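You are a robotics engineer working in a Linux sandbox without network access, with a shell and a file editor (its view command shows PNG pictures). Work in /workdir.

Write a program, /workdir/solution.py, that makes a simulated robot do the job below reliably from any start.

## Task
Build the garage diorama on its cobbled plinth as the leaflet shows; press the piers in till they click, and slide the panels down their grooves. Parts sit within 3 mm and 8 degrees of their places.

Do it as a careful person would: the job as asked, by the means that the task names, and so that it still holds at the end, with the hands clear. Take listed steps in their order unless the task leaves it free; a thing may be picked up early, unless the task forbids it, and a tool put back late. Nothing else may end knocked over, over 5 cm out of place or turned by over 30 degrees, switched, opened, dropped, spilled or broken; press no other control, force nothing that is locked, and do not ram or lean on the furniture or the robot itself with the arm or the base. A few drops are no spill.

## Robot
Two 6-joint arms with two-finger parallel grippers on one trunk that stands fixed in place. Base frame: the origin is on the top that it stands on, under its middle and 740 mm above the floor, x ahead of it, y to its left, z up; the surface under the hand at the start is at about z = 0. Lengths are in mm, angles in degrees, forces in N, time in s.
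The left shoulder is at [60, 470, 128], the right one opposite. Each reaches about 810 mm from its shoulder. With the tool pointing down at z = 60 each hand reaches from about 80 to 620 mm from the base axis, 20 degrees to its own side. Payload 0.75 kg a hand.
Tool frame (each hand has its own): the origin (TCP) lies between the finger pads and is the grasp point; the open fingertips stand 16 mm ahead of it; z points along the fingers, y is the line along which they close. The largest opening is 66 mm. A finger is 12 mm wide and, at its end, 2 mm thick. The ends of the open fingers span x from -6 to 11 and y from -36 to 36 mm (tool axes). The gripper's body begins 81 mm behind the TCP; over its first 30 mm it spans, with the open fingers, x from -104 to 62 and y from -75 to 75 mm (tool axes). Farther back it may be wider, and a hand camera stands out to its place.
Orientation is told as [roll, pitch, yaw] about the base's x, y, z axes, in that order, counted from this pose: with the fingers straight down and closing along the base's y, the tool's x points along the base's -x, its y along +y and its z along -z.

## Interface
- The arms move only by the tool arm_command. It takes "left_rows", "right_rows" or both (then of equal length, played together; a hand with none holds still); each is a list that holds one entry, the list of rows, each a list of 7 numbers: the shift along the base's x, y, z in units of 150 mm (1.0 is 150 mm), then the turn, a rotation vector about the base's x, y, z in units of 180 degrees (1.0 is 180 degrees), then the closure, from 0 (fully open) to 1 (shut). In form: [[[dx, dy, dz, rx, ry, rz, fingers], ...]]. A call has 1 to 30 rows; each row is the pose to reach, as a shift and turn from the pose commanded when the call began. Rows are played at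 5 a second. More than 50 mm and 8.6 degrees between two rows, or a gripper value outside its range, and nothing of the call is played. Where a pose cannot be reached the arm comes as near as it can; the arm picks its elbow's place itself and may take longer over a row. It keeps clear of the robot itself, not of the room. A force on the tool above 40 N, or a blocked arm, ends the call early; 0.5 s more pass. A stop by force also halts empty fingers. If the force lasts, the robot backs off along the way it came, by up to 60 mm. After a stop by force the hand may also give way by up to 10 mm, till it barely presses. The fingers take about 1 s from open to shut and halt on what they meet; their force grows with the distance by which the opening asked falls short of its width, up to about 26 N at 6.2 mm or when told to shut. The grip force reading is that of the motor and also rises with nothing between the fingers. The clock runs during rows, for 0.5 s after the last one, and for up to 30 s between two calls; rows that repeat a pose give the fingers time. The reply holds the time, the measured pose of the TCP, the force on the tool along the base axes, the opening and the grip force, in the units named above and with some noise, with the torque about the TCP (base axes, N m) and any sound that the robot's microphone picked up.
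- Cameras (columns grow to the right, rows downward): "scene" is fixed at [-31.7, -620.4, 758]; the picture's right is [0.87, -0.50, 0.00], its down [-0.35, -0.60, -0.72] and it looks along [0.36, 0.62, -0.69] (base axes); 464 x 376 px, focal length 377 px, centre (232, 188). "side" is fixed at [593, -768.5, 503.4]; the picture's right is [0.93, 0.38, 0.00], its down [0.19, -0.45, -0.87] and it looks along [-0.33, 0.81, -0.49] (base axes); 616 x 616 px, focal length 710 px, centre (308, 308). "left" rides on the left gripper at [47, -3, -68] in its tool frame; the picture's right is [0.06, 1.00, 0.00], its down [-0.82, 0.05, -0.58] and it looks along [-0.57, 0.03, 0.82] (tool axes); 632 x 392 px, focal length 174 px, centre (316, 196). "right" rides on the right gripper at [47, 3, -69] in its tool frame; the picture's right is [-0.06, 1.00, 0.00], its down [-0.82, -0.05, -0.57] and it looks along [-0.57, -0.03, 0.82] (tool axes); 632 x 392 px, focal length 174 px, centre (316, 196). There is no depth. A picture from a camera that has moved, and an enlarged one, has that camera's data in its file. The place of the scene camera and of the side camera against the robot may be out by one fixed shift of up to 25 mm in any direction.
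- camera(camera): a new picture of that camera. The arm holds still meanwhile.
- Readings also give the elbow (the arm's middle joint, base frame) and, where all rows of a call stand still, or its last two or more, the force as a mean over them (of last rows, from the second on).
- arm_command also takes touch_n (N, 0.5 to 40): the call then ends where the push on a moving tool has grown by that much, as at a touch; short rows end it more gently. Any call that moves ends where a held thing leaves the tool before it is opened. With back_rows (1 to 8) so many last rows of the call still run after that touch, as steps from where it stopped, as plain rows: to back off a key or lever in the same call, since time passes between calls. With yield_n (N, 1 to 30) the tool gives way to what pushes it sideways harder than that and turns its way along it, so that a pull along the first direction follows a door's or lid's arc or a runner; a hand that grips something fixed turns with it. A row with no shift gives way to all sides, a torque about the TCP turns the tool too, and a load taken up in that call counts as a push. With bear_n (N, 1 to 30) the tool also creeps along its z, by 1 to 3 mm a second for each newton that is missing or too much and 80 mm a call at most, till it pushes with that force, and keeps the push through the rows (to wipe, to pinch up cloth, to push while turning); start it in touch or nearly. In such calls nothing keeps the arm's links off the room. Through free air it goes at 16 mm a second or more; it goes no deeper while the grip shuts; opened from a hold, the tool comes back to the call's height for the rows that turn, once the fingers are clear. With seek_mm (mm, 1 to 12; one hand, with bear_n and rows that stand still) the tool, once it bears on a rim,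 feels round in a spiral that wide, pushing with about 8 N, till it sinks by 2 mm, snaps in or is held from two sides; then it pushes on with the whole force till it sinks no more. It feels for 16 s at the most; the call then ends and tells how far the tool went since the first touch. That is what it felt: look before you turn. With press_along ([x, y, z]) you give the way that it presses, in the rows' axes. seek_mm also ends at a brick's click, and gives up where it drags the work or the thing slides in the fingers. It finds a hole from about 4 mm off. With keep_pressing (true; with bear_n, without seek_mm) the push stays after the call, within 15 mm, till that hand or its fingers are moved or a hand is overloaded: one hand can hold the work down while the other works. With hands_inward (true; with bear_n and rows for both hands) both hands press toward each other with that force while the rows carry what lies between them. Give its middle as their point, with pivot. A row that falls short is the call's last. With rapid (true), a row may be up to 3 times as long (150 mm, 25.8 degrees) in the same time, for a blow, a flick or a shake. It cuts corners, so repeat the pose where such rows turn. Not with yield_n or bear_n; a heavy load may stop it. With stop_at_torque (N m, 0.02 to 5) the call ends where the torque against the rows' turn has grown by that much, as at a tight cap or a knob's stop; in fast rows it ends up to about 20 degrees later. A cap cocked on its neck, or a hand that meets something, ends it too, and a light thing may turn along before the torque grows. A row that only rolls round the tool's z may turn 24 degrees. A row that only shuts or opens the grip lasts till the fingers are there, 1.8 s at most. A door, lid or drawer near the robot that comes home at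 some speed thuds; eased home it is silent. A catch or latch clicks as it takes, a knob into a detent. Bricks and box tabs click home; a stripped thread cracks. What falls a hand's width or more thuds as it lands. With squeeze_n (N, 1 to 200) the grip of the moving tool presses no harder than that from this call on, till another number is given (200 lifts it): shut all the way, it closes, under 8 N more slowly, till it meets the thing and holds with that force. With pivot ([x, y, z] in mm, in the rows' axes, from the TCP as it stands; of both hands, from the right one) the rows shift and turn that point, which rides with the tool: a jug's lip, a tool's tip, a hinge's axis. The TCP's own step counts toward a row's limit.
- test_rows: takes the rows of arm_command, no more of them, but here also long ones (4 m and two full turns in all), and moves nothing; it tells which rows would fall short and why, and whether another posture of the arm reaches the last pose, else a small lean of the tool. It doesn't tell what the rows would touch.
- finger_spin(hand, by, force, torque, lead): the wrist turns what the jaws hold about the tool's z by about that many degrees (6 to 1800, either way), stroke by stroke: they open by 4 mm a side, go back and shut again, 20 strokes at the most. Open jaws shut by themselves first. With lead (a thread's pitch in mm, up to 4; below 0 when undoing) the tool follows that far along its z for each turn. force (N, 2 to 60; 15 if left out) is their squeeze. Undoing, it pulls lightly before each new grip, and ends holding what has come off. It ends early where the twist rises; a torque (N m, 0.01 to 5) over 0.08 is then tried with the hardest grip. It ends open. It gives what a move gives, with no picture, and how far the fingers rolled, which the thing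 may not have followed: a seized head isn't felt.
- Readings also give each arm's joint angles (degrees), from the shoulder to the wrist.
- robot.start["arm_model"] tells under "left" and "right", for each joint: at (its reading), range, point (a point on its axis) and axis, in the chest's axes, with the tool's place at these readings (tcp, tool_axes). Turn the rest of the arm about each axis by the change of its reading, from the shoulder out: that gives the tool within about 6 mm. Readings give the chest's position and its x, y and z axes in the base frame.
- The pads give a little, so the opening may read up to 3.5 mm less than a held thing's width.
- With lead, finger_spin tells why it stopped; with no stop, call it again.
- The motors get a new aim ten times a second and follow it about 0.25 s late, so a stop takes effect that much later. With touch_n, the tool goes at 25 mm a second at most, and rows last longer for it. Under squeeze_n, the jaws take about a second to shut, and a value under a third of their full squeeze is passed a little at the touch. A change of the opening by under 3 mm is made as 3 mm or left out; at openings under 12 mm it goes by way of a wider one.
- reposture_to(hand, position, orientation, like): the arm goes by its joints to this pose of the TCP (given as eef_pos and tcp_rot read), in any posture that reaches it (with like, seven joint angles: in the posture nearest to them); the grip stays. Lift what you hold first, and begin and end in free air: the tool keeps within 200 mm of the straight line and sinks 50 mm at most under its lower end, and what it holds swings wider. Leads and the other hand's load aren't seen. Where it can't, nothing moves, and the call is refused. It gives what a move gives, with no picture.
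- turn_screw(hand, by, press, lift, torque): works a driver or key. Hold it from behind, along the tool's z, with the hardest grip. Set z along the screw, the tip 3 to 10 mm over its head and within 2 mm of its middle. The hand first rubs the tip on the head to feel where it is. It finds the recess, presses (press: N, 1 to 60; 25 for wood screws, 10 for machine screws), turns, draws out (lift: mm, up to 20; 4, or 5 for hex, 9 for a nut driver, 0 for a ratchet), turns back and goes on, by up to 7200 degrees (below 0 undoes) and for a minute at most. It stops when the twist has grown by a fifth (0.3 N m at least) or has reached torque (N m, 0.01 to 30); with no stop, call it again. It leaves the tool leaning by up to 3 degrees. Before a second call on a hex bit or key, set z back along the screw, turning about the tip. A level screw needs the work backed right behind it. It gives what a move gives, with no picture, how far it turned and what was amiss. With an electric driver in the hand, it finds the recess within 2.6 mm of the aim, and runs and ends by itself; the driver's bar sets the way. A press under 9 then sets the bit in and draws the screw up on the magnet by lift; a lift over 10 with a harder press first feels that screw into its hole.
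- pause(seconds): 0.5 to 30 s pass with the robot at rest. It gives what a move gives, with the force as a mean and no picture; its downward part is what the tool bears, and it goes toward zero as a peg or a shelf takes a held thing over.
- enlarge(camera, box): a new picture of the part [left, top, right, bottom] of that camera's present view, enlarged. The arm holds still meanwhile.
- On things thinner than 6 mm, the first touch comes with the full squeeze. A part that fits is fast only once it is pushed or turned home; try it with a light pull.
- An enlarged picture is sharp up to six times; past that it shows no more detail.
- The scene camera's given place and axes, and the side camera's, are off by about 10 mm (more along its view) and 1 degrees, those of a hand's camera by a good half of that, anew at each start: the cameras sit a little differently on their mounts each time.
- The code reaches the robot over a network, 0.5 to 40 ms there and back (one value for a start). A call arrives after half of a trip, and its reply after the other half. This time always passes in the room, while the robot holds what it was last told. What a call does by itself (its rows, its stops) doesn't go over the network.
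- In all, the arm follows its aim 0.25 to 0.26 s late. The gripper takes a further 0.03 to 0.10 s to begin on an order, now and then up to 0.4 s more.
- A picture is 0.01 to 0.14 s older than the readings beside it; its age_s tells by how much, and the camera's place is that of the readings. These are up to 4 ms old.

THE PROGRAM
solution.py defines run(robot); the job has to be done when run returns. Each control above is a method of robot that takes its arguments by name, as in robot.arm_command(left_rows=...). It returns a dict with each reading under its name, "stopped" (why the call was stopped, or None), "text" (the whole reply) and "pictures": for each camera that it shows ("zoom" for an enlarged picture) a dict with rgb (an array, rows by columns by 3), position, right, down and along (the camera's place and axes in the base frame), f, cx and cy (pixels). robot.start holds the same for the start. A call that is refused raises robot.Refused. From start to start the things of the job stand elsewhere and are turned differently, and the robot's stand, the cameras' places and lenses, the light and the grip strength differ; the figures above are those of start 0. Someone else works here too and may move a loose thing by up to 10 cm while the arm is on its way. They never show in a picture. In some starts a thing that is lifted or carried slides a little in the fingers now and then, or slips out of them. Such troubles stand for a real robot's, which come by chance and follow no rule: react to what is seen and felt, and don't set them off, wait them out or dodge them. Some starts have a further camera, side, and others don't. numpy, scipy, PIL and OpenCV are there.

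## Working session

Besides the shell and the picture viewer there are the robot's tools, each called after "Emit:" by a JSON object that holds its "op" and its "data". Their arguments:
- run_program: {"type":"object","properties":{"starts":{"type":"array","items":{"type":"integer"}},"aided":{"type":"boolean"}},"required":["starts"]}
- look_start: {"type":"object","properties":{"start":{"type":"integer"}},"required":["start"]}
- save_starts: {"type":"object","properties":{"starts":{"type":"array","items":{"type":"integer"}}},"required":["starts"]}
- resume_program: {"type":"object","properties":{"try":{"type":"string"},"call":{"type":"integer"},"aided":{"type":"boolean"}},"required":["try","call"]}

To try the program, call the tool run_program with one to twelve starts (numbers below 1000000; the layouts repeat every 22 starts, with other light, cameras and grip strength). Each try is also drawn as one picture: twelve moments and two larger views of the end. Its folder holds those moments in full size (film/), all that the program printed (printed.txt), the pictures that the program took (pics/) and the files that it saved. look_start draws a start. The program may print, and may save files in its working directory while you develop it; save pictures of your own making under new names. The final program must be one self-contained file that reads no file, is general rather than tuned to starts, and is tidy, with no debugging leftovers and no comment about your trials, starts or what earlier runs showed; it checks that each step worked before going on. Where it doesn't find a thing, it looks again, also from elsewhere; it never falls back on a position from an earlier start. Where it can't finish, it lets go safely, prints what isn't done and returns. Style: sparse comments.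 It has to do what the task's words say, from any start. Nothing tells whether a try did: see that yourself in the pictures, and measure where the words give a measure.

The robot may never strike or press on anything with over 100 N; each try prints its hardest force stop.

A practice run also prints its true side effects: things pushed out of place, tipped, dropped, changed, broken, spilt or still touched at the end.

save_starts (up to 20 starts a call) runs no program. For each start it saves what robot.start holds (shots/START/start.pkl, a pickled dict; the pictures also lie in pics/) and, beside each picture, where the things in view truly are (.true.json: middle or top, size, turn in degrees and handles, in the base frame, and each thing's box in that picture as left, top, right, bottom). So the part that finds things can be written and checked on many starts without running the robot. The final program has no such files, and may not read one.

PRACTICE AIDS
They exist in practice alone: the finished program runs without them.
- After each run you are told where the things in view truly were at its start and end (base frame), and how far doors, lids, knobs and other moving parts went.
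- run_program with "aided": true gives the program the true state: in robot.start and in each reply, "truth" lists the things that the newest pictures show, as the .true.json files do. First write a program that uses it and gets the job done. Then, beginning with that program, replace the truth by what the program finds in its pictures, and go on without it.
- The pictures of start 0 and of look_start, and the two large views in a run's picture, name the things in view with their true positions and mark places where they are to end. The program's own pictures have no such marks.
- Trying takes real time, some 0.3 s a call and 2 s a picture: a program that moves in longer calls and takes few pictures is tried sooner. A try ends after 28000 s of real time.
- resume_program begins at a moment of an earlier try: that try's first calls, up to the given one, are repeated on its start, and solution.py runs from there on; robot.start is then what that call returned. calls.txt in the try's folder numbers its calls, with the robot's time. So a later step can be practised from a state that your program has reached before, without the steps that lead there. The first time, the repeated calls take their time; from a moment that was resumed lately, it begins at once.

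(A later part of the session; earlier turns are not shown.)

```bash
cd /workdir && cat src/m0_base.py src/m1_kit.py src/m2_view.py
```

```text
"""Builds the garage diorama with two arms. Lengths are in mm, angles in radians.

All places are measured in the frame of the cutting mat: the origin lies on the table under
its middle and x runs along its short side, away from the robot.
"""
import contextlib
import functools
import itertools
import math

import cv2
import numpy as np
from scipy import ndimage
from scipy.optimize import least_squares
from scipy.spatial import ConvexHull
from scipy.spatial.transform import Rotation

DEG = math.pi / 180
X, Y, Z = np.eye(3)
BOTH_WAYS = np.array([X, Y, Z, -X, -Y, -Z])


class Trouble(Exception):
    """A step did not work."""


def norm(v):
    return np.linalg.norm(v, axis=-1)


def unit(v):
    v = np.asarray(v, float)
    return v / np.maximum(norm(v), 1e-12)[..., None]


def rot(vector):
    return cv2.Rodrigues(np.asarray(vector, float))[0]


def rotvec(R):
    return Rotation.from_matrix(R).as_rotvec()


def rot_y(a):
    c, s = math.cos(a), math.sin(a)
    return np.array([[c, 0, s], [0, 1, 0], [-s, 0, c]])


def rot_z(a):
    c, s = math.cos(a), math.sin(a)
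    return np.array([[c, -s, 0], [s, c, 0], [0, 0, 1]])


def pose(t=(0, 0, 0), R=None):
    T = np.eye(4)
    T[:3, 3] = t
    if R is not None:
        T[:3, :3] = R
    return T


def inv(T):
    return pose(-T[:3, 3] @ T[:3, :3], T[:3, :3].T)


def apply(T, points):
    return np.asarray(points, float) @ T[:3, :3].T + T[:3, 3]


def shifted(T, by):
    return pose(T[:3, 3] + by, T[:3, :3])


def nudged(T, twist, about=None):
    """T shifted by twist[:3] and turned by twist[3:] about a point (its origin if left out)."""
    about = T[:3, 3] if about is None else about
    R = rot(twist[3:])
    return pose(about + R @ (T[:3, 3] - about) + twist[:3], R @ T[:3, :3])


def gap(A, B):
    """The twist that takes B to A."""
    return np.r_[A[:3, 3] - B[:3, 3], rotvec(A[:3, :3] @ B[:3, :3].T)]


def squared_up(M):
    u, _, vt = np.linalg.svd(np.asarray(M, float))
    return u @ vt


def heading(T):
    return math.atan2(T[1, 0], T[0, 0])


def pointing(yaw, tilt=0.0, roll=0.0):
    """Tool axes: down, camera behind the fingers as seen along yaw, wrist leant back by tilt."""
    return rot_z(yaw) @ rot(X * roll) @ rot_y(math.pi - tilt)


BRICK, BLUE, GREEN, BLACK, PALE, SLATE, HOLE, ANY, HAND_PAINT = range(9)


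def box(wide, long, low, high, paint, x=0.0, y=0.0):
    return np.array(list(itertools.product((x - wide / 2, x + wide / 2), (y - long / 2, y + long / 2),
                                           (low, high)))), paint


def turned(profile, paint, x=0.0, y=0.0):
    """A round solid from (diameter, height) pairs."""
    angles = np.arange(12) * math.pi / 6
    return np.array([[x + d / 2 * math.cos(a), y + d / 2 * math.sin(a), z] for d, z in profile for a in angles]), paint


def gable(wide, long, low, eaves, ridge, paint, y=0.0):
    return np.r_[box(wide, long, low, eaves, paint, 0, y)[0], [[0, y - long / 2, ridge], [0, y + long / 2, ridge]]], paint


class Shape:
    """A union of painted convex solids."""

    def __init__(self, solids):
        self.solids = solids
        self.paints = np.array([paint for _, paint in solids])
        self.corners = np.concatenate([corners for corners, _ in solids])
        self.middle = (self.corners.min(0) + self.corners.max(0)) / 2
        self.radius = norm(self.corners - self.middle).max()
        planes, marks = [], []
        for corners, _ in solids:
            hull = ConvexHull(corners)
            planes.append(np.unique(hull.equations.round(5) + 0.0, axis=0))
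            for i, k in itertools.product(range(len(hull.simplices)), range(3)):
                j = hull.neighbors[i, k]
                if j > i and hull.equations[i, :3] @ hull.equations[j, :3] < 0.9999:
                    a, b = corners[np.delete(hull.simplices[i], k)]
                    count = int(1.3 * norm(b - a) ** 0.6) + 1
                    marks += [[a + (b - a) * (n + 0.5) / count, unit(b - a), *hull.equations[[i, j], :3]]
                              for n in range(count)]
        self.planes = np.concatenate(planes)
        self.owner = np.repeat(np.arange(len(solids)), [len(p) for p in planes])
        self.first = np.searchsorted(self.owner, np.arange(len(solids)))
        self.marks = np.array(marks)

    def outside(self, points):
        """About how far points lie outside each solid."""
        return np.maximum.reduceat(points @ self.planes[:, :3].T + self.planes[:, 3], self.first, -1)

    def cast(self, T, origin, rays):
        """Distance, paint and normal of what unit rays meet first when the shape stands at T."""
        origin, rays = apply(inv(T), origin), rays @ T[:3, :3]
        reach, paint, normal = np.full(len(rays), np.inf), np.full(len(rays), ANY), np.zeros((len(rays), 3))
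        near = np.flatnonzero(norm(np.cross(rays, self.middle - origin)) < self.radius)
        if len(near):
            slope = rays[near] @ self.planes[:, :3].T + 1e-12
            t = -(self.planes[:, :3] @ origin + self.planes[:, 3]) / slope
            entries = np.where(slope < 0, t, -np.inf)
            enter = np.maximum.reduceat(entries, self.first, 1)
            enter[(enter < 0) | (enter > np.minimum.reduceat(np.where(slope > 0, t, np.inf), self.first, 1))] = np.inf
            solid = enter.argmin(1)
            face = np.where(self.owner == solid[:, None], entries, -np.inf).argmax(1)
            reach[near], normal[near] = enter.min(1), self.planes[face, :3] @ T[:3, :3].T
            paint[near] = np.where(reach[near] < np.inf, self.paints[solid], ANY)
        return reach, paint, normal

    def filled(self, step, margin=0.0):
        """A lattice of points over the shape's bounding box."""
        low, high = self.corners.min(0) - margin, self.corners.max(0) + margin
        counts = np.ceil((high - low) / step).astype(int)
        return low + (np.indices(counts).reshape(3, -1).T + 0.5) * (high - low) / counts


class Kind(Shape):
    """A sort of part: its origin lies under its middle as it stands."""

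    def __init__(self, name, solids, turns, holds, play, lying=False, clicks=False):
        super().__init__(solids)
        self.name, self.turns, self.holds, self.play, self.clicks = name, turns, holds, play, clicks
        self.rests = [np.eye(3)] + [rot_y(math.pi / 2)] * lying
        self.height = self.corners[:, 2].max()
        self.slenderness = self.height / np.ptp(solids[0][0][:, 0])


def pier(name, height):
    solids = [box(16, 16, 0, 8, PALE), box(16, 16, 8, height - 4, BRICK), box(16, 16, height - 4, height, PALE)]
    holds = [(X, 16, (height - 9) * Z, 0, 130), (X, 16, height / 2 * Z, 50, 130)]
    return Kind(name, solids, 4, holds, (1.2, 1.2, 8), True, True)


def panel(name, long, high, trim, windows=()):
    for y in windows:
        trim = trim + [box(4.1, 22, 28, 54, ANY, 0, y), box(5.6, 26, 25, 28, PALE, 0, y), box(5.6, 26, 54, 57, PALE, 0, y)]
    body = np.r_[box(3.5, long - 2, 0, 1, BRICK)[0], box(4, long, 1.2, high, BRICK)[0]], BRICK
    return Kind(name, [body] + trim, 2, [(X, 4, (high - 8) * Z, 0, 60)], (0.55, 0.9, long / 2))


# A hold is a closing direction, the width there, its place and the least and greatest lean of the hand.
TALL_PIER, SHORT_PIER = pier("tall pier", 76), pier("short pier", 48)
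DOOR = panel("door panel", 100, 68, [box(4.1, 60, 0, 52, GREEN), box(5, 68, 52, 61, PALE)])
LONG_WINDOW = panel("long window panel", 100, 68, [], (-22, 22))
SHORT_WINDOW = panel("short window panel", 70, 68, [], (0,))
YARD_WALL = panel("yard panel", 70, 36, [box(5.4, 60, 34, 36.6, PALE)])
ROOF = Kind("roof", [box(102, 132, 0, 6, ANY), gable(112, 138, 6, 6.5, 31, SLATE),
                     box(16, 42, 27, 41, PALE, 0, 12), gable(22, 46, 41, 42, 46, SLATE, 12),
                     box(20, 20, 25, 38, BRICK, 0, -42), box(13.6, 13.6, 37, 38.05, HOLE, 0, -42)],
            1, [(s * X, 22, (0, 12, 41), 0, 60) for s in (1, -1)], (0.8, 0.8, 60))
CHIMNEY = Kind("chimney", [box(13, 13, 0, 24, BRICK), box(15, 15, 24, 26.5, PALE), turned([(6.5, 26.5), (6.5, 34)], BRICK)],
               4, [(X, 13, 18 * Z, 0, 130)], (1.2, 1.2, 7), True)
DRUM = Kind("drum", [turned([(15, 0), (16.6, 1), (16.6, 25), (15.4, 26)], BLUE)], 24, [(X, 16.4, 18.5 * Z, 0, 130)], (1.2, 1.2, 0), True)
PUMP = Kind("pump", [box(13, 18, 0, 49, BRICK), box(13.6, 12, 33, 44, PALE), turned([(11, 49), (11, 58), (4.5, 62)], PALE)],
            2, [(Y, 18, 39 * Z, 0, 130), (X, 13, 39 * Z, 0, 130)], (1.2, 1.2, 9), True)
LANTERN = Kind("lantern", [turned([(13, 0), (13, 25), (4.2, 29)], BLACK), turned([(4.2, 29), (4.2, 87)], BLACK),
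                           turned([(7, 87), (10, 99)], PALE), turned([(15, 99), (15, 100), (1, 106)], BLACK)],
               24, [(X, 13, 20 * Z, 35, 130), (X, 4.2, 52 * Z, 30, 130)], (1.2, 1.2, 0), True)

PLINTH_TOP = 29.0
SOCKET = 8.0
PIER_SPOTS = [(65, 0), (65, 110), (-15, 0), (-15, 110), (65, -80), (-15, -80)]
DRUM_SPOTS, PUMP_SPOT, LANTERN_SPOT = [(22, -40), (-55, -112)], (-60, 12), (-62, 122)
PLINTH = Shape([box(180, 290, 5, 21, ANY), box(174, 284, 21, PLINTH_TOP, PALE), box(13.6, 18.6, 21, 29.05, HOLE, *PUMP_SPOT)]
               + [box(16.6, 16.6, 21, 29.05, HOLE, *spot) for spot in PIER_SPOTS]
               + [turned([(17.7, 21), (17.7, 29.05)], HOLE, *spot) for spot in DRUM_SPOTS]
               + [turned([(14.2, 21), (14.2, 29.05)], HOLE, *LANTERN_SPOT)])


class Place:
    """Where a part belongs on the plinth; entries are the heights over it at which the part enters its seats."""

    def __init__(self, kind, x, y, z, *entries, yaw=0):
        self.kind, self.entries = kind, entries
        self.T = pose([x, y, z], rot_z(yaw * DEG))


# In the leaflet's order.
PLACES = ([Place(kind, *spot, PLINTH_TOP - SOCKET, SOCKET) for kind, spot in zip([TALL_PIER] * 4 + [SHORT_PIER] * 2, PIER_SPOTS)]
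          + [Place(LONG_WINDOW, 65, 55, PLINTH_TOP, 68), Place(DOOR, -15, 55, PLINTH_TOP, 68),
             Place(SHORT_WINDOW, 25, 0, PLINTH_TOP, 68, yaw=90), Place(SHORT_WINDOW, 25, 110, PLINTH_TOP, 68, yaw=90),
             Place(YARD_WALL, 65, -40, PLINTH_TOP, 68, 40), Place(YARD_WALL, 25, -80, PLINTH_TOP, 40, yaw=90),
             Place(ROOF, 25, 55, 91, 6), Place(CHIMNEY, 25, 13, 121, 8)]
          + [Place(kind, *spot, PLINTH_TOP - SOCKET, SOCKET)
             for kind, spot in zip([DRUM, DRUM, PUMP, LANTERN], [*DRUM_SPOTS, PUMP_SPOT, LANTERN_SPOT])])


def finger(opening, side):
    sections = [(16, -3, 7.5, 2), (-10, -12, 16.5, 10), (-30, -20, 24, 20), (-45, -26, 30, 26), (-70, -20, 20, 27)]
    return np.array([[(x - 2) * (1 - y / 60) + 2, side * (opening / 2 + y), z] for z, back, front, thick in sections
                     for x in (back, front) for y in (0, thick)]), HAND_PAINT


@functools.lru_cache(None)
def hand_shape(opening):
    """Fingers, rail, camera, housing and wrist, in the tool's frame."""
    return Shape([finger(opening, 1), finger(opening, -1), box(40, 152, -102, -72, HAND_PAINT),
                  box(24, 44, -95, -72, HAND_PAINT, 53), box(85, 54, -140, -88, HAND_PAINT, -82.5),
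                  box(80, 70, -200, -102, HAND_PAINT)])


class Thing:
    """A shape at a pose."""

    def __init__(self, shape, T):
        self.shape, self.T = shape, T
        self.fit = self.evidence = 0.0

    @property
    def lying(self):
        return self.T[2, 2] < 0.5

    @property
    def middle(self):
        return apply(self.T, self.shape.middle)


MAT_HALF = np.array([165.0, 430.0])
MAT_TOP = 5.0
GRID = 20.0
GRID_HALF = np.array([150.0, 400.0])


class View:
    """A picture with its camera's place T (camera to mat frame)."""

    def __init__(self, picture, camera):
        self.camera = camera
        self.rgb = np.ascontiguousarray(picture["rgb"])
        self.f = float(picture["f"])
        self.c = np.array([picture["cx"], picture["cy"]], float) - 0.5
        axes = np.array([picture["right"], picture["down"], picture["along"]], float).T
        self.told = pose(picture["position"], squared_up(axes))
        self.T = self.told.copy()
        self.size = np.array(self.rgb.shape[1::-1])
        self.grey = np.zeros(2)
        self.level = float(np.log(np.percentile(self.rgb[::4, ::4].mean(2), 85) + 6))
        self.q = self.hand = None

    def blurred(self, sigma):
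        image = self.rgb.astype(np.float32)
        return cv2.GaussianBlur(image, (0, 0), sigma) if sigma > 0.5 else image

    def rays(self, uv):
        return np.c_[(np.asarray(uv, float) - self.c) / self.f, np.ones(len(uv))]

    def project(self, points):
        p = (np.asarray(points, float) - self.T[:3, 3]) @ self.T[:3, :3]
        return p[..., :2] / np.maximum(p[..., 2:], 1e-3) * self.f + self.c

    def inside(self, uv, margin=0):
        return ((uv >= margin) & (uv <= self.size - 1 - margin)).all(-1)

    def on_plane(self, uv, z):
        """Where pixels meet the level z, and the sine of the rays' dip."""
        d = unit(self.rays(uv) @ self.T[:3, :3].T)
        dip = np.maximum(-d[:, 2], 1e-3)
        return self.T[:3, 3] + d * ((self.T[2, 3] - z) / dip)[:, None], dip

    def lattice(self, step):
        u, v = np.meshgrid(*(np.arange(step // 2, n, step) for n in self.size))
        return np.c_[u.ravel(), v.ravel()]

    def clear(self):
        """A mask of the pixels that the hand leaves free."""
        rays = unit(self.rays(self.lattice(4)) @ self.T[:3, :3].T)
        free = self.hand.shape.cast(self.hand.T, self.T[:3, 3], rays)[0] == np.inf
        free = cv2.erode(free.reshape((self.size[1] + 1) // 4, -1).astype(np.float32), np.ones((3, 3)))
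        return cv2.resize(free, self.size.tolist())

    def tones(self, rgb):
        """Redness and blueness against the mat's colour, and brightness; all logarithmic."""
        log = np.log(np.asarray(rgb, np.float32) + 6)
        return (log[..., 0] - log[..., 1] - self.grey[0], log[..., 2] - log[..., 1] - self.grey[1],
                log.mean(-1))


def mat_colour(views, guess):
    """The commonest colour beside thin bright lines on the table, which is the mat's."""
    tones = []
    for view in views:
        smooth = cv2.medianBlur(view.rgb, 7)
        uv = grid_points(view, smooth.min(2) > 45)[0]
        u, v = np.round(uv[view.on_plane(uv, MAT_TOP)[1] > 0.6]).astype(int).T
        tones.append(np.column_stack(view.tones(smooth[v, u])[:2]) + view.grey)
    tones = np.concatenate(tones)
    tones = tones[tones[:, 1] - tones[:, 0] > -0.25]
    if len(tones) < 200:
        return guess
    tones = tones[::len(tones) // 1000 + 1]
    near = norm(tones[:, None] - tones) < 0.04
    return np.median(tones[near[near.sum(1).argmax()]], 0)


def mat_and_wood(view):
    red, blue, light = view.tones(cv2.blur(view.rgb, (5, 5)))
    mat = (np.hypot(red, blue) < 0.085) & (light > 4.1)
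    level = np.median(light[mat]) if mat.any() else 4.7
    mat &= (light > level - 0.55) & (light < level + 0.45)
    wood = (red > 0.17) & (red < 0.45) & (blue < -0.3) & (light > level - 0.1)
    return mat, wood


def grid_points(view, mask):
    """Middles of thin bright lines within the mask, and their normals."""
    image = np.log(view.rgb.astype(np.float32).mean(2) + 8)
    sigma = 1.1
    x = np.arange(-4, 5.0)
    k0 = np.exp(-x * x / 2 / sigma ** 2)
    k0 /= k0.sum()
    k1 = x * k0 / sigma ** 2
    k2 = (x * x / sigma ** 2 - 1) * k0 / sigma ** 2
    k2 -= k2.sum() * k0
    gx, gy, xx, yy, xy = (cv2.sepFilter2D(image, -1, a, b)
                          for a, b in ((k1, k0), (k0, k1), (k2, k0), (k0, k2), (k1, k1)))
    spread = np.hypot((xx - yy) / 2, xy)
    ridge = np.maximum(spread - (xx + yy) / 2, 1e-6)
    valley = cv2.dilate(spread + (xx + yy) / 2, np.ones((7, 7)))
    a, b, total = (cv2.GaussianBlur(ridge * m, (0, 0), 2.5) for m in (yy - xx, -2 * xy, 2 * spread))
    angle = 0.5 * np.arctan2(b, a)
    nx, ny = np.cos(angle), np.sin(angle)
    offset = (gx * nx + gy * ny) / ridge
    good = ((ridge > 0.007) & (np.abs(offset) < 0.55) & (np.hypot(a, b) > 0.75 * total)
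            & (valley < ridge + 0.003) & (cv2.erode(mask.astype(np.uint8), np.ones((5, 5))) > 0))
    good[:4] = good[-4:] = good[:, :4] = good[:, -4:] = False
    v, u = np.nonzero(good)
    normal = np.c_[nx[good], ny[good]]
    return np.c_[u, v] + normal * offset[good][:, None], normal


def snap_to_grid(T, rays, axis, f, scales):
    """Refines a camera's place so that rays meet the nearest grid lines across their axis."""
    index = np.arange(len(rays))
    for scale in scales:
        R, t = T[:3, :3], T[:3, 3]
        d = rays @ R.T
        line = t + d * ((MAT_TOP - t[2]) / d[:, 2:])
        line[index, axis] = np.round((line[index, axis] - GRID_HALF[axis]) / GRID) * GRID + GRID_HALF[axis]
        p = (line - t) @ R
        flat = p[:, :2] / p[:, 2:]
        along = np.eye(3)[1 - axis] @ R
        normal = unit((along[:, :2] - flat * along[:, 2:])[:, ::-1] * [-1, 1])
        miss = f * ((flat - rays[:, :2]) * normal).sum(1)
        g = np.c_[normal, -(normal * flat).sum(1)] * (f / p[:, 2:]) @ R.T
        J = np.c_[-g, np.cross(g, line - t)]
        weight = 1 / (1 + (miss / scale) ** 2) ** 2
        H = (J.T * weight) @ J + np.diag([0.01] * 3 + [10] * 3)
        T = nudged(T, -np.linalg.solve(H, (J.T * weight) @ miss))
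    return T, miss, H


def place_by_grid(view, reach=0.12):
    """The camera's place as the mat's grid gives it, up to whole squares, and its covariance."""
    uv, normal = grid_points(view, mat_and_wood(view)[0])
    spot, dip = view.on_plane(uv, MAT_TOP)
    use = np.flatnonzero((dip > 0.45) & (np.abs(spot[:, :2]) < MAT_HALF + 30).all(1))
    if len(use) < 150:
        return None
    use = use[::len(use) // 2500 + 1]
    rays = view.rays(uv[use])
    planes = unit(np.cross(rays, np.c_[-normal[use, 1], normal[use, 0], np.zeros(len(use))]))
    R = view.T[:3, :3]
    for scale in (reach, 0.7 * reach, 0.05, 0.04, 0.03, 0.03, 0.03):
        world = planes @ R.T
        along = (np.abs(world[:, 1]) < np.abs(world[:, 0])).astype(int)
        miss = world[np.arange(len(world)), along]
        J = np.cross(world, np.eye(3)[along])
        weighted = J.T / (1 + (miss / scale) ** 2) ** 2
        pull = weighted @ miss + 0.5 * rotvec(R @ view.T[:3, :3].T)
        R = rot(-np.linalg.solve(weighted @ J + 0.5 * np.eye(3), pull)) @ R
    keep = np.abs(miss) < 0.06
    rays, axis = rays[keep], 1 - along[keep]
    if min((axis == 0).sum(), (axis == 1).sum()) < 40:
        return None
    heights = (view.T[2, 3] - MAT_TOP) * np.exp(np.linspace(-reach, reach, 49))
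    zoom = view.f / 174
    for lean in ((0, 0, 0), (1, 0, 0), (-1, 0, 0), (0, 1, 0), (0, -1, 0)):
        turned = rot(1.2 * DEG * np.array(lean)) @ R
        d, k = unit(rays[::3] @ turned.T), axis[::3]
        slope = -d[np.arange(len(d)), k] / d[:, 2]
        waves = np.exp(2j * np.pi * heights[:, None] * slope / GRID) * d[:, 2] ** 2
        sums = np.c_[waves[:, k == 0].sum(1), waves[:, k == 1].sum(1)]
        best = np.abs(sums).sum(1).argmax()
        phase = GRID_HALF - np.angle(sums[best]) / (2 * np.pi) * GRID
        xy = phase + np.round((view.T[:2, 3] - phase) / GRID) * GRID
        T, miss, H = snap_to_grid(pose([*xy, MAT_TOP + heights[best]], turned), rays, axis, view.f,
                                  (3 * zoom, 2 * zoom, 1.5 * zoom, zoom, 0.7 * zoom, 0.5, 0.4, 0.4))
        if min((np.abs(miss[axis == k]) < 0.7).mean() for k in (0, 1)) > 0.75:
            return T, np.linalg.inv(H) * 0.6
    return None


def surface_samples(view, step):
    """Table points that look like mat (+1) or like bare wood (-1)."""
    mat, wood = mat_and_wood(view)
    uv = view.lattice(step)
    spot, dip = view.on_plane(uv, MAT_TOP)
    sign = mat[uv[:, 1], uv[:, 0]].astype(int) - wood[uv[:, 1], uv[:, 0]]
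    use = (sign != 0) & (dip > 0.35)
    return spot[use, :2], sign[use]


def find_mat(views):
    """The mat's rough place in the frame that the views are given in."""
    cell, span = 5.0, 1000.0
    n = int(2 * span / cell)
    spots, signs = (np.concatenate(a) for a in zip(*(surface_samples(v, 2) for v in views)))
    best = (-np.inf, None)
    for yaw in np.arange(-40, 41, 2) * DEG:
        index = np.floor((spots @ rot_z(yaw)[:2, :2] + span) / cell).astype(int)
        use = ((index >= 0) & (index < n)).all(1)
        votes = np.zeros((n, n), np.float32)
        np.add.at(votes, tuple(index[use].T), signs[use])
        votes = np.sign(votes)
        window = (2 * MAT_HALF / cell).astype(int)
        score = ndimage.uniform_filter(votes, window, mode="constant")
        ring = ndimage.uniform_filter(votes, window + 16, mode="constant") * np.prod((window + 16) / window)
        score = 2 * score - ring
        i = np.unravel_index(score.argmax(), score.shape)
        if score[i] > best[0]:
            best = (score[i], pose(rot_z(yaw) @ [*(np.array(i) * cell - span), 0], rot_z(yaw)))
    return best[1]


def whole_squares(views):
    """The shift by whole grid squares that best puts the mat's border where the views show it."""
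    spots, signs = (np.concatenate(a) for a in zip(*(surface_samples(v, 3) for v in views)))

    def misfit(shift):
        out = (np.abs(spots + shift) - MAT_HALF).max(1)
        return ((out > 2) & (out < 45) & (signs > 0)).sum() + ((out < -2) & (signs < 0)).sum()

    shifts = [GRID * np.array(s) for s in itertools.product(range(-5, 6), repeat=2)]
    return min(shifts, key=lambda s: misfit(s) + 0.01 * s @ s)
```

```bash
cd /workdir && cat src/m3_fit.py src/m4_arm.py
```

```text
PROFILE = np.arange(-15, 16)


def likeness(view, rgb):
    """How much colours look like each paint, from 0 to 1."""
    red, blue, light = view.tones(rgb)
    light = light - view.level
    plain = (0.3 - np.hypot(red - 0.05, blue + 0.05)) / 0.15
    scores = [np.minimum((red - 0.15) / 0.15, (red + 0.8 * blue - 0.01) / 0.12),
              (blue - red - 0.2) / 0.2,
              np.minimum((-red - blue - 0.15) / 0.15, (0.05 - red) / 0.1),
              np.minimum(plain, (-light - 0.45) / 0.4),
              np.minimum.reduce([(red - blue - 0.06) / 0.07, (0.56 - red + blue) / 0.15, (light + 1.6) / 0.6]),
              np.minimum((0.15 - np.hypot(red, blue - 0.02)) / 0.08, (light + 1.5) / 0.4),
              (-light - 0.2) / 0.4, np.ones_like(red), np.ones_like(red)]
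    return np.clip(np.stack(scores, -1), 0, 1)


def first_hits(things, origin, rays):
    reach, paint, normal = (np.array(a) for a in zip(*(t.shape.cast(t.T, origin, rays) for t in things)))
    nearest = reach.argmin(0), np.arange(len(rays))
    return reach[nearest], paint[nearest], normal[nearest]


def outline(thing, view, others):
    """Points of a thing's edges that a view should show, their normals in it, the paints beside them, weights."""
    eye, marks = view.T[:3, 3], thing.shape.marks @ thing.T[:3, :3].T
    points = marks[:, 0] + thing.T[:3, 3]
    rays = unit(points - eye)
    front = (marks[:, 2:] * rays[:, None]).sum(2) < 0
    sharp = (marks[:, 2] * marks[:, 3]).sum(1) < 0.8
    across = np.cross(rays, marks[:, 1])
    keep = (np.where(sharp, front.any(1), front.sum(1) == 1) & (norm(across) > 0.2)
            & (rays @ view.T[:3, 2] > 0.3) & view.inside(view.project(points), 3))
    points, tangent, across = points[keep], marks[keep, 1], unit(across[keep])
    reach = norm(points - eye)
    aside = across * np.maximum(0.2, reach / view.f)[:, None]
    hits = first_hits([thing, view.hand, *others], eye, unit(np.r_[points - aside, points, points + aside] - eye))
    (near_a, near, near_b), (paint_a, _, paint_b), (normal_a, _, normal_b) = (np.split(a, 3) for a in hits)
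    slack = 1 + 5 * norm(aside)
    jump = np.maximum(near_a, near_b) > reach + 2 * slack
    weight = np.where((paint_a != paint_b), 1, 0.3 * (jump | ((normal_a * normal_b).sum(1) < 0.8)))
    keep = (weight > 0) & (near > reach - 0.6) & (np.maximum(paint_a, paint_b) < HAND_PAINT)
    uv = view.project(points)
    normal = unit((view.project(points + 0.1 * tangent) - uv)[:, ::-1] * [1, -1])
    normal *= np.sign(((view.project(points + aside) - uv) * normal).sum(1))[:, None]
    return points[keep], normal[keep], np.c_[paint_a, paint_b][keep], weight[keep]


def edge_profiles(view, uv, normal, paints, step):
    """Across each edge: the picture's gradient, and how well it suits the paints."""
    image = view.blurred(0.45 * step)
    spots = (uv[:, None] + step * PROFILE[:, None] * normal[:, None]).astype(np.float32)
    along = (step * normal[:, None, ::-1] * [1, -1]).astype(np.float32)
    rgb = np.mean([cv2.remap(image, spots + k * along, None, cv2.INTER_LINEAR, borderMode=cv2.BORDER_REPLICATE)
                   for k in (-1, 0, 1)], 0)
    slope = norm(np.gradient(rgb, axis=1))
    like = likeness(view, rgb)
    a, b = (np.take_along_axis(like, paints[:, k, None, None], 2)[..., 0] for k in (0, 1))
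    before, after = (np.clip(np.arange(len(PROFILE)) + k, 0, len(PROFILE) - 1) for k in (-2, 2))
    shade = np.log(rgb.mean(2) + 6)
    dark = np.isin(paints, (BLACK, HOLE)) @ [1, -1]
    # Glossy paint shows its colour only a little way in from its edge.
    deep_a, deep_b = (np.maximum(m, 0.7 * ndimage.maximum_filter1d(m, 5, 1, origin=k)) for m, k in ((a, 2), (b, -2)))
    contrast = dark[:, None] * (shade[:, after] - shade[:, before] - 0.25 * dark[:, None])
    suits = deep_a[:, before] * deep_b[:, after] * np.clip(1 + 4 * contrast, 0, 1)
    beyond, within = (ndimage.uniform_filter1d(m, 5, 1, origin=k)[:, cells] for m, k, cells in ((a, -2, after), (b, 2, before)))
    own = (paints[:, :1] != paints[:, 1:]) * np.maximum((paints[:, :1] < BLACK) * beyond, (paints[:, 1:] < BLACK) * within)
    strength = slope / (slope + 2 + 0.05 * rgb.mean(2))
    return slope, strength * (0.1 + 0.9 * suits) * (1 - 0.7 * own)


def fit(thing, views, spread, others=(), frame=None, levels=(1, 0.3, 0, 0)):
    """Moves a thing till its edges meet those in the views; spread is in the frame's axes (mm and degrees)."""
    frame = pose(thing.middle) if frame is None else frame
    basis = np.kron(np.eye(2), frame[:3, :3]) * spread * np.repeat([1, DEG], 3)
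    start, x, chance = thing.T, np.zeros(6), np.random.default_rng(0)
    for level in levels:
        rows, centre = [], frame[:3, 3] + basis[:3] @ x
        for view in views:
            points, normal, paints, weight = outline(thing, view, others)
            if len(points) < 4:
                continue
            uv = view.project(points)
            pull = np.stack([((view.project(points + 0.1 * e) - uv) * normal).sum(1) / 0.1 for e in np.eye(3)], 1)
            J = np.c_[pull, np.cross(points - centre, pull)] @ basis
            step = max(0.8, 0.22 * np.median(norm(pull)), level * np.percentile(norm(J), 80) / 5.5)
            slope, score = edge_profiles(view, uv, normal, paints, step)
            noise = np.hypot(0.5, 0.25 * norm(pull) / step) * math.sqrt(1 + weight.sum() / 15)
            rows.append((J / step, slope, score, weight, noise, np.clip(0.3 * norm(pull) / step, 0.9, 3)))
        if not rows:
            thing.fit = 0.0
            return thing
        J, slope, score, share, noise, slack = (np.concatenate(a) for a in zip(*rows))
        # The few edges that alone fix a direction count for more.
        lever = np.einsum("ni,ij,nj->n", J, np.linalg.inv((J.T * share) @ J + 8 * np.eye(6)), J) ** 0.8
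        weight = share * lever / np.average(lever, weights=share)
        index, move = np.arange(len(J)), np.zeros(6)
        if level:
            wide = np.pad(ndimage.maximum_filter1d(score, 2, 1) + score, ((0, 0), (1, 1))) / 2
            for scale in (1, 0.4, 0.15):
                tries = move + level * scale * chance.normal(size=(900, 6)) * (np.arange(900) > 0)[:, None]
                cells = np.clip(np.rint(tries @ J.T).astype(int) - PROFILE[0] + 1, 0, len(PROFILE) + 1)
                move = tries[(wide[index, cells] @ weight / weight.sum() - 0.004 * norm(x + tries) ** 2).argmax()]
        left, mid, right = slope[:, :-2], slope[:, 1:-1], slope[:, 2:]
        peaks = PROFILE[1:-1] + (right - left) / 2 / np.maximum(2 * mid - left - right, 1e-6)
        score = score[:, 1:-1] * ((mid >= left) & (mid > right))
        for width in (2, 1.5, 1.2, 1):
            near = score * np.exp(-0.5 * ((peaks - (J @ move)[:, None]) / (width * slack[:, None])) ** 2)
            best = index, near.argmax(1)
            trust = J.T * weight * near[best] / noise ** 2
            move = np.linalg.solve(trust @ J + np.eye(6), trust @ np.clip(peaks[best], -20, 20) - x)
        x = x + move
        thing.T, thing.fit = nudged(start, basis @ x, frame[:3, 3]), weight @ near[best] / (weight.sum() + 3)
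    return thing


SHOULDER = np.array([60.0, 470.0, 128.0])
UPPER_ARM = np.array([60.0, 0.0, 300.0])
FOREARM = 300.0
HAND = 199.7
JOINT_LOW = np.array([-170, -100, 16, -170, 14, -171]) * DEG
JOINT_HIGH = np.array([170, 66, 172, 170, 122, 171]) * DEG
FRICTION = np.array([0.1, 0.31, 0.2, 0.13, 0.18, 0.19]) * DEG
# Weights at the elbow, the wrist and the hand, in N, as each joint bears them.
WEIGHTS = np.array([[0, 6.6, 0, 0, 0, 0], [0, 3.9, 3.9, 0, 0, 0], [0, 3.9, 3.9, 3.9, 3.9, 3.9]])
JOINT_SETS = np.array(list(itertools.product((0, 1), repeat=6))[1:])
STIFFNESS = np.array([250, 265, 227, 100, 100, 50]) * 1000.0
FULL_OPENING = 66.0
READING_NOISE = np.r_[[0.15] * 3, [0.04 * DEG] * 3]
FINE = np.r_[0.5, 0.5, 1.5, 0.6 * DEG, 0.6 * DEG, 0.4 * DEG]
SHAKE = np.array([0.1, 0.15, 0.25, 0.12, 0.2, 0.15]) * DEG


def forward(q, side, links=False):
    """The tool's pose as seen from the shoulder; with links, also each joint's point and axis."""
    turret = rot_z(side * q[0])
    elbow = turret @ rot_y(q[1]) @ UPPER_ARM
    fore = turret @ rot_y(q[1] + q[2])
    wrist = elbow + fore[:, 2] * FOREARM
    rolled = fore @ rot_z(side * q[3])
    R = rolled @ rot_y(q[4]) @ rot_z(side * q[5])
    T = pose(wrist + R[:, 2] * HAND, R)
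    if not links:
        return T
    points = np.array([0 * Z, 0 * Z, elbow, wrist, wrist, wrist])
    axes = np.array([side * Z, turret[:, 1], turret[:, 1], side * fore[:, 2], rolled[:, 1], side * R[:, 2]])
    return T, points, axes


def backward(T, side):
    """Joint angles for poses as seen from the shoulder, elbow up; NaN beyond reach."""
    wrist = T[..., :3, 3] - T[..., :3, 2] * HAND
    x, y, z = np.moveaxis(wrist, -1, 0)
    upper, lean = norm(UPPER_ARM), math.atan2(UPPER_ARM[0], UPPER_ARM[2])
    cosine = (norm(wrist) ** 2 - upper ** 2 - FOREARM ** 2) / (2 * upper * FOREARM)
    bend = np.arccos(np.where(np.abs(cosine) <= 1, cosine, np.nan))
    turn = np.arctan2(y, x)
    lift = np.arctan2(np.hypot(x, y), z) - lean - np.arctan2(FOREARM * np.sin(bend), upper + FOREARM * cosine)
    c, s, cp, sp = np.cos(turn), np.sin(turn), np.cos(lift + bend + lean), np.sin(lift + bend + lean)
    fore = np.stack([c * cp, s * cp, -sp, -s, c, 0 * c, c * sp, s * sp, cp], -1).reshape(*c.shape, 3, 3)
    W = fore @ T[..., :3, :3]
    return np.stack([side * turn, lift, bend + lean, side * np.arctan2(W[..., 1, 2], W[..., 0, 2]),
                     np.arccos(np.clip(W[..., 2, 2], -1, 1)), side * np.arctan2(W[..., 2, 1], -W[..., 2, 0])], -1)


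class Arm:
    """One arm, with a model of where its tool and camera truly are."""

    def __init__(self, robot, name):
        self.robot, self.name = robot, name
        self.side = 1 if name == "right" else -1
        self.shoulder = SHOULDER * [1, -self.side, 1]
        self.closure, self.load, self.clicks = 0.0, np.zeros((0, 3)), 0
        self.grey = np.zeros(2)
        self.read(robot.start)
        self.aim, self.trim = self.q, np.zeros((2, 6))
        self.lens = View(robot.start["pictures"][name], name)
        self.told_mount = inv(self.reading) @ self.lens.told
        self.base, self.offsets, self.mount = pose(self.shoulder), np.zeros(6), self.told_mount

    def read(self, reply):
        turn = Rotation.from_euler("xyz", reply[self.name + "_tcp_rot"], degrees=True).as_matrix()
        self.reading = pose(reply[self.name + "_eef_pos"], turn * [-1, 1, -1])
        self.q = self.joints_of(self.reading)
        self.opening = reply[self.name + "_width"]
        self.force = np.array(reply[self.name + "_contact_force"])
        heard = reply.get("heard") or ""
        self.clicks += heard.count("snap") - heard.count("pop")

    def joints_of(self, reading):
        return backward(shifted(reading, -self.shoulder), self.side)

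    def tool(self, q=None):
        return self.base @ forward((self.q if q is None else q) + self.offsets, self.side)

    def joints_for(self, T):
        return backward(inv(self.base) @ T, self.side) - self.offsets

    def solve(self, T):
        """Joint readings that bring the tool to T."""
        q = self.joints_for(T)
        if not ((q > JOINT_LOW) & (q < JOINT_HIGH)).all():
            raise Trouble("the %s arm cannot reach that far" % self.name)
        return q

    def strain(self, poses):
        """A cost that grows toward the joints' limits, the stretched arm and the straight wrist."""
        q = self.joints_for(poses)
        room = np.minimum(q - JOINT_LOW, JOINT_HIGH - q) / DEG
        room[..., 2] = np.minimum(room[..., 2], (q[..., 2] + self.offsets[2] - JOINT_LOW[2]) / DEG)
        cost = np.maximum(1 - room / [20, 15, 58, 20, 25, 20], 0) ** 2 @ [1.5, 1.5, 2.8, 1.5, 1.5, 1.5]
        return np.where((room > [3, 4, 9, 5, 4, 4]).all(-1), cost, np.inf)

    def jacobian(self, point):
        _, points, axes = forward(self.q + self.offsets, self.side, True)
        axes = axes @ self.base[:3, :3].T
        return np.r_[np.cross(axes, point - apply(self.base, points)).T, axes.T]

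    def lead(self, q, way):
        """How far the aims must lie from the joints, against weight and friction, to move them a way (-1 to 1)."""
        T, points, axes = forward(q, self.side, True)
        masses = np.array([points[2], points[3], points[3] + 100 * T[:3, 2]])
        sag = (WEIGHTS * np.cross(axes, masses[:, None] - points)[..., 2]).sum(0) / STIFFNESS
        return sag + self.trim[0] + way * (FRICTION + 0.45 * np.abs(sag) * (WEIGHTS[1] > 0) + self.trim[1])

    def reposture(self, aim):
        """Sets the joints' aims outright, which is steadier than rows; for free air."""
        T = shifted(forward(aim, self.side), self.shoulder)
        angles = Rotation.from_matrix(T[:3, :3] * [-1, 1, -1]).as_euler("xyz", degrees=True)
        try:
            reply = self.robot.reposture_to(hand=self.name, position=T[:3, 3].tolist(), orientation=angles.tolist(),
                                            like=np.insert(self.q / DEG, 2, 0).tolist())
        except self.robot.Refused:
            return self.play([aim])
        self.read(reply)
        self.aim = self.q if reply["stopped"] else aim
        return reply

    def play(self, aims, **options):
        """Plays joint aims as rows."""
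        queue = []
        for a, b in zip([self.aim, *aims], aims):
            step = gap(forward(b, self.side), forward(a, self.side))
            count = int(max(norm(step[:3]) / 45, norm(step[3:]) / (7.8 * DEG))) + 1
            queue += [a + (b - a) * k / count for k in range(1, count + 1)]
        while True:
            now, queue = (queue, []) if len(queue) <= 30 else (queue[:24], queue[24:])
            start = forward(self.aim, self.side)
            steps = [gap(forward(aim, self.side), start) for aim in now]
            rows = [[*(s[:3] / 150).tolist(), *(s[3:] / math.pi).tolist(), self.closure] for s in steps]
            reply = self.robot.arm_command(**{self.name + "_rows": [rows]}, **options)
            self.read(reply)
            self.aim = self.q if reply["stopped"] else now[-1]
            if reply["stopped"] or not queue:
                return reply

    def relax(self):
        """Aims at where the arm stands, so that it presses on nothing."""
        self.reposture(self.aim_for(np.zeros(6)))

    def send(self, aims, **options):
        """Moves the aims, and tells whether the move ran to its end."""
        stopped = self.play(aims, **options)["stopped"]
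        if stopped:
            self.relax()
        return not stopped

    def follow(self, path, **options):
        """Moves through joint positions, aiming ahead by each joint's lag."""
        aims = [q + self.lead(q, np.clip((q - before) / (0.05 * DEG), -1, 1)) for before, q in zip([self.q, *path], path)]
        self.trim *= 0.9 ** len(path)
        if not self.send(aims + aims[-1:], **options):
            raise Trouble("the %s arm met something" % self.name)

    def sweep(self, a, b):
        """Joint positions from a to b, a row apart."""
        poses = [self.tool(a + (b - a) * k / 8) for k in range(9)]
        steps = np.array([gap(after, before) for before, after in zip(poses, poses[1:])])
        count = int(8 * max(norm(steps[:, :3]).max() / 34, norm(steps[:, 3:]).max() / (6.5 * DEG))) + 1
        return [a + (b - a) * k / count for k in range(1, count + 1)]

    def swing(self, q):
        """A move by the joints, for free air."""
        self.follow(self.sweep(self.q, q))

    def raised(self, q, by):
        """The joints for a tool so much higher, drawn in toward the shoulder where it must be."""
        T = self.tool(q)
        inward = unit((self.base[:3, 3] - T[:3, 3]) * [1, 1, 0])
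        poses = np.array([shifted(T, by * Z + inward * k) for k in np.linspace(0, by, 9)])
        costs = self.strain(poses) + np.linspace(0, 1.5, 9)
        return self.joints_for(poses[costs.argmin()]) if by > 0 and costs.min() < np.inf else q

    def line(self, T, step=15.0, **options):
        """A straight move."""
        start = self.tool()
        twist = gap(T, start)
        count = int(max(norm(twist[:3]) / step, norm(twist[3:]) / (5 * DEG))) + 1
        self.follow([self.solve(nudged(start, twist * k / count)) for k in range(1, count + 1)], **options)

    def lift(self, by):
        """Straight up, or as nearly so as the arm can."""
        T = shifted(self.tool(), by * Z)
        self.line(T, step=7) if self.strain(T) < np.inf else self.swing(self.raised(self.q, by))

    def miss(self, T, tip):
        now = self.tool()
        return np.r_[apply(T, tip) - apply(now, tip), gap(T, now)[3:]]

    def aim_for(self, change, push=0.0):
        """The aims for a small move of some joints, with the others at rest, and for a downward push in N."""
        return (self.q + change + self.lead(self.q, np.sign(change))
                - push * self.jacobian(self.tool()[:3, 3])[2] / STIFFNESS)

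    def correction(self, T, tip, within):
        """The change of as few joints as will do, since each joint that moves lands a little off."""
        scale = np.kron(np.eye(2), within[1].T) / within[0][:, None]
        error, J = scale @ self.miss(T, tip), scale @ self.jacobian(apply(self.tool(), tip))
        changes = np.linalg.pinv(J * JOINT_SETS[:, None]) @ error * JOINT_SETS
        cost = ((error - changes @ J.T) ** 2).sum(1) + JOINT_SETS @ (0.1 + 0.03 * norm(J.T * SHAKE[:, None]) ** 2)
        return np.abs(error).max(), changes[cost.argmin()]

    def settle(self, T, tip=(0, 0, 0), within=FINE, axes=np.eye(3), tries=12, free=True):
        """Trims the joints until a point of the tool stands at its place, learning their lag meanwhile."""
        for attempt in range(tries):
            worst, change = self.correction(T, tip, (within, axes))
            if worst < 1 + max(0, attempt - 4) / 8:
                return True
            way, before, aim = np.sign(change), self.q, self.aim_for(change)
            self.reposture(aim) if free else self.send([aim])
            moved = self.q - before
            short = np.clip(change - moved, -2 * FRICTION, 2 * FRICTION) + way * (way * moved < 0.02 * DEG) * 0.3 * FRICTION
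            self.trim = np.clip(self.trim + [0.45 * short, 0.25 * way * short], [-3 * FRICTION, -0.6 * FRICTION], 3 * FRICTION)
        return False

    def grip(self, opening):
        self.closure = 1 - opening / FULL_OPENING
        self.send([self.aim])

    def view_of(self, picture):
        view = View(picture, self.name)
        view.q = self.joints_of(view.told @ inv(self.told_mount))
        view.hand = Thing(hand_shape(round(min(self.opening + 1, FULL_OPENING))), None)
        return self.place(view)

    def place(self, view):
        view.grey, view.hand.T = self.grey, self.tool(view.q)
        view.T = view.hand.T @ self.mount
        return view

    def look(self):
        return self.view_of(self.robot.camera(camera=self.name)["pictures"][self.name])

    def look_at(self, points):
        """An enlarged picture of some points."""
        lens = self.lens
        lens.T = self.tool() @ self.mount
        uv = np.clip(lens.project(np.reshape(points, (-1, 3))), 0, lens.size)
        size = lens.size * np.clip((1.15 * np.ptp(uv, axis=0) / lens.size).max() + 0.04, 1 / 5, 1)
        corner = np.clip((uv.min(0) + uv.max(0) - size) / 2, 0, lens.size - size)
        reply = self.robot.enlarge(camera=self.name, box=[*corner.tolist(), *(corner + size).tolist()])
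        return self.view_of(reply["pictures"]["zoom"])

    def calibrate(self, views):
        """Fits the joints' offsets, the camera's mount and the shoulder's place to the mat's grid."""
        found = [(view.q, *place) for view in views for place in [place_by_grid(view)] if place]
        if len(found) < 7:
            raise Trouble("the %s hand's camera does not find the mat's grid" % self.name)
        base, offsets, mount = self.base, self.offsets, self.mount
        spread = np.r_[[4 * DEG] * 6, [6] * 3, [0.7 * DEG] * 3, 60, 60, 8, 0.7 * DEG, 0.7 * DEG, 6 * DEG]
        covers = np.array([cover for _, _, cover in found]) + np.diag(READING_NOISE ** 2)

        def misses(x):
            x = x * spread
            self.offsets, self.mount, self.base = offsets + x[:6], nudged(mount, x[6:12]), nudged(base, x[12:])
            return np.array([gap(T, self.tool(q) @ self.mount) for q, T, _ in found])

        # The grid repeats, so views count with their place only once their square is certain.
        waiting, squares, x = np.ones(len(found), bool), np.zeros((len(found), 6)), np.zeros(18)
        while True:
            loose = waiting[:, None, None] * np.diag([1e6, 1e6, 0, 0, 0, 0])
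            W = np.linalg.cholesky(np.linalg.inv(covers + loose))
            fit = least_squares(lambda x: np.r_[np.einsum("nji,nj->ni", W, misses(x) - squares).ravel(), x], x,
                                loss="soft_l1", f_scale=2, max_nfev=12)
            x = fit.x
            now = misses(x)
            if not waiting.any():
                break
            J = np.stack([(misses(x + 1e-4 * e) - now)[:, :2] / 1e-4 for e in np.eye(18)], -1)
            doubt = np.einsum("nai,ij,naj->n", J, np.linalg.inv(fit.jac.T @ fit.jac), J)
            sure = waiting & (doubt <= max(doubt[waiting].min(), 4))
            squares[sure, :2] = np.round(now[sure, :2] / GRID) * GRID
            waiting &= ~sure
        self.base = shifted(self.base, np.r_[whole_squares([self.place(view) for view in views]), 0])
        for view in views:
            self.place(view)
```

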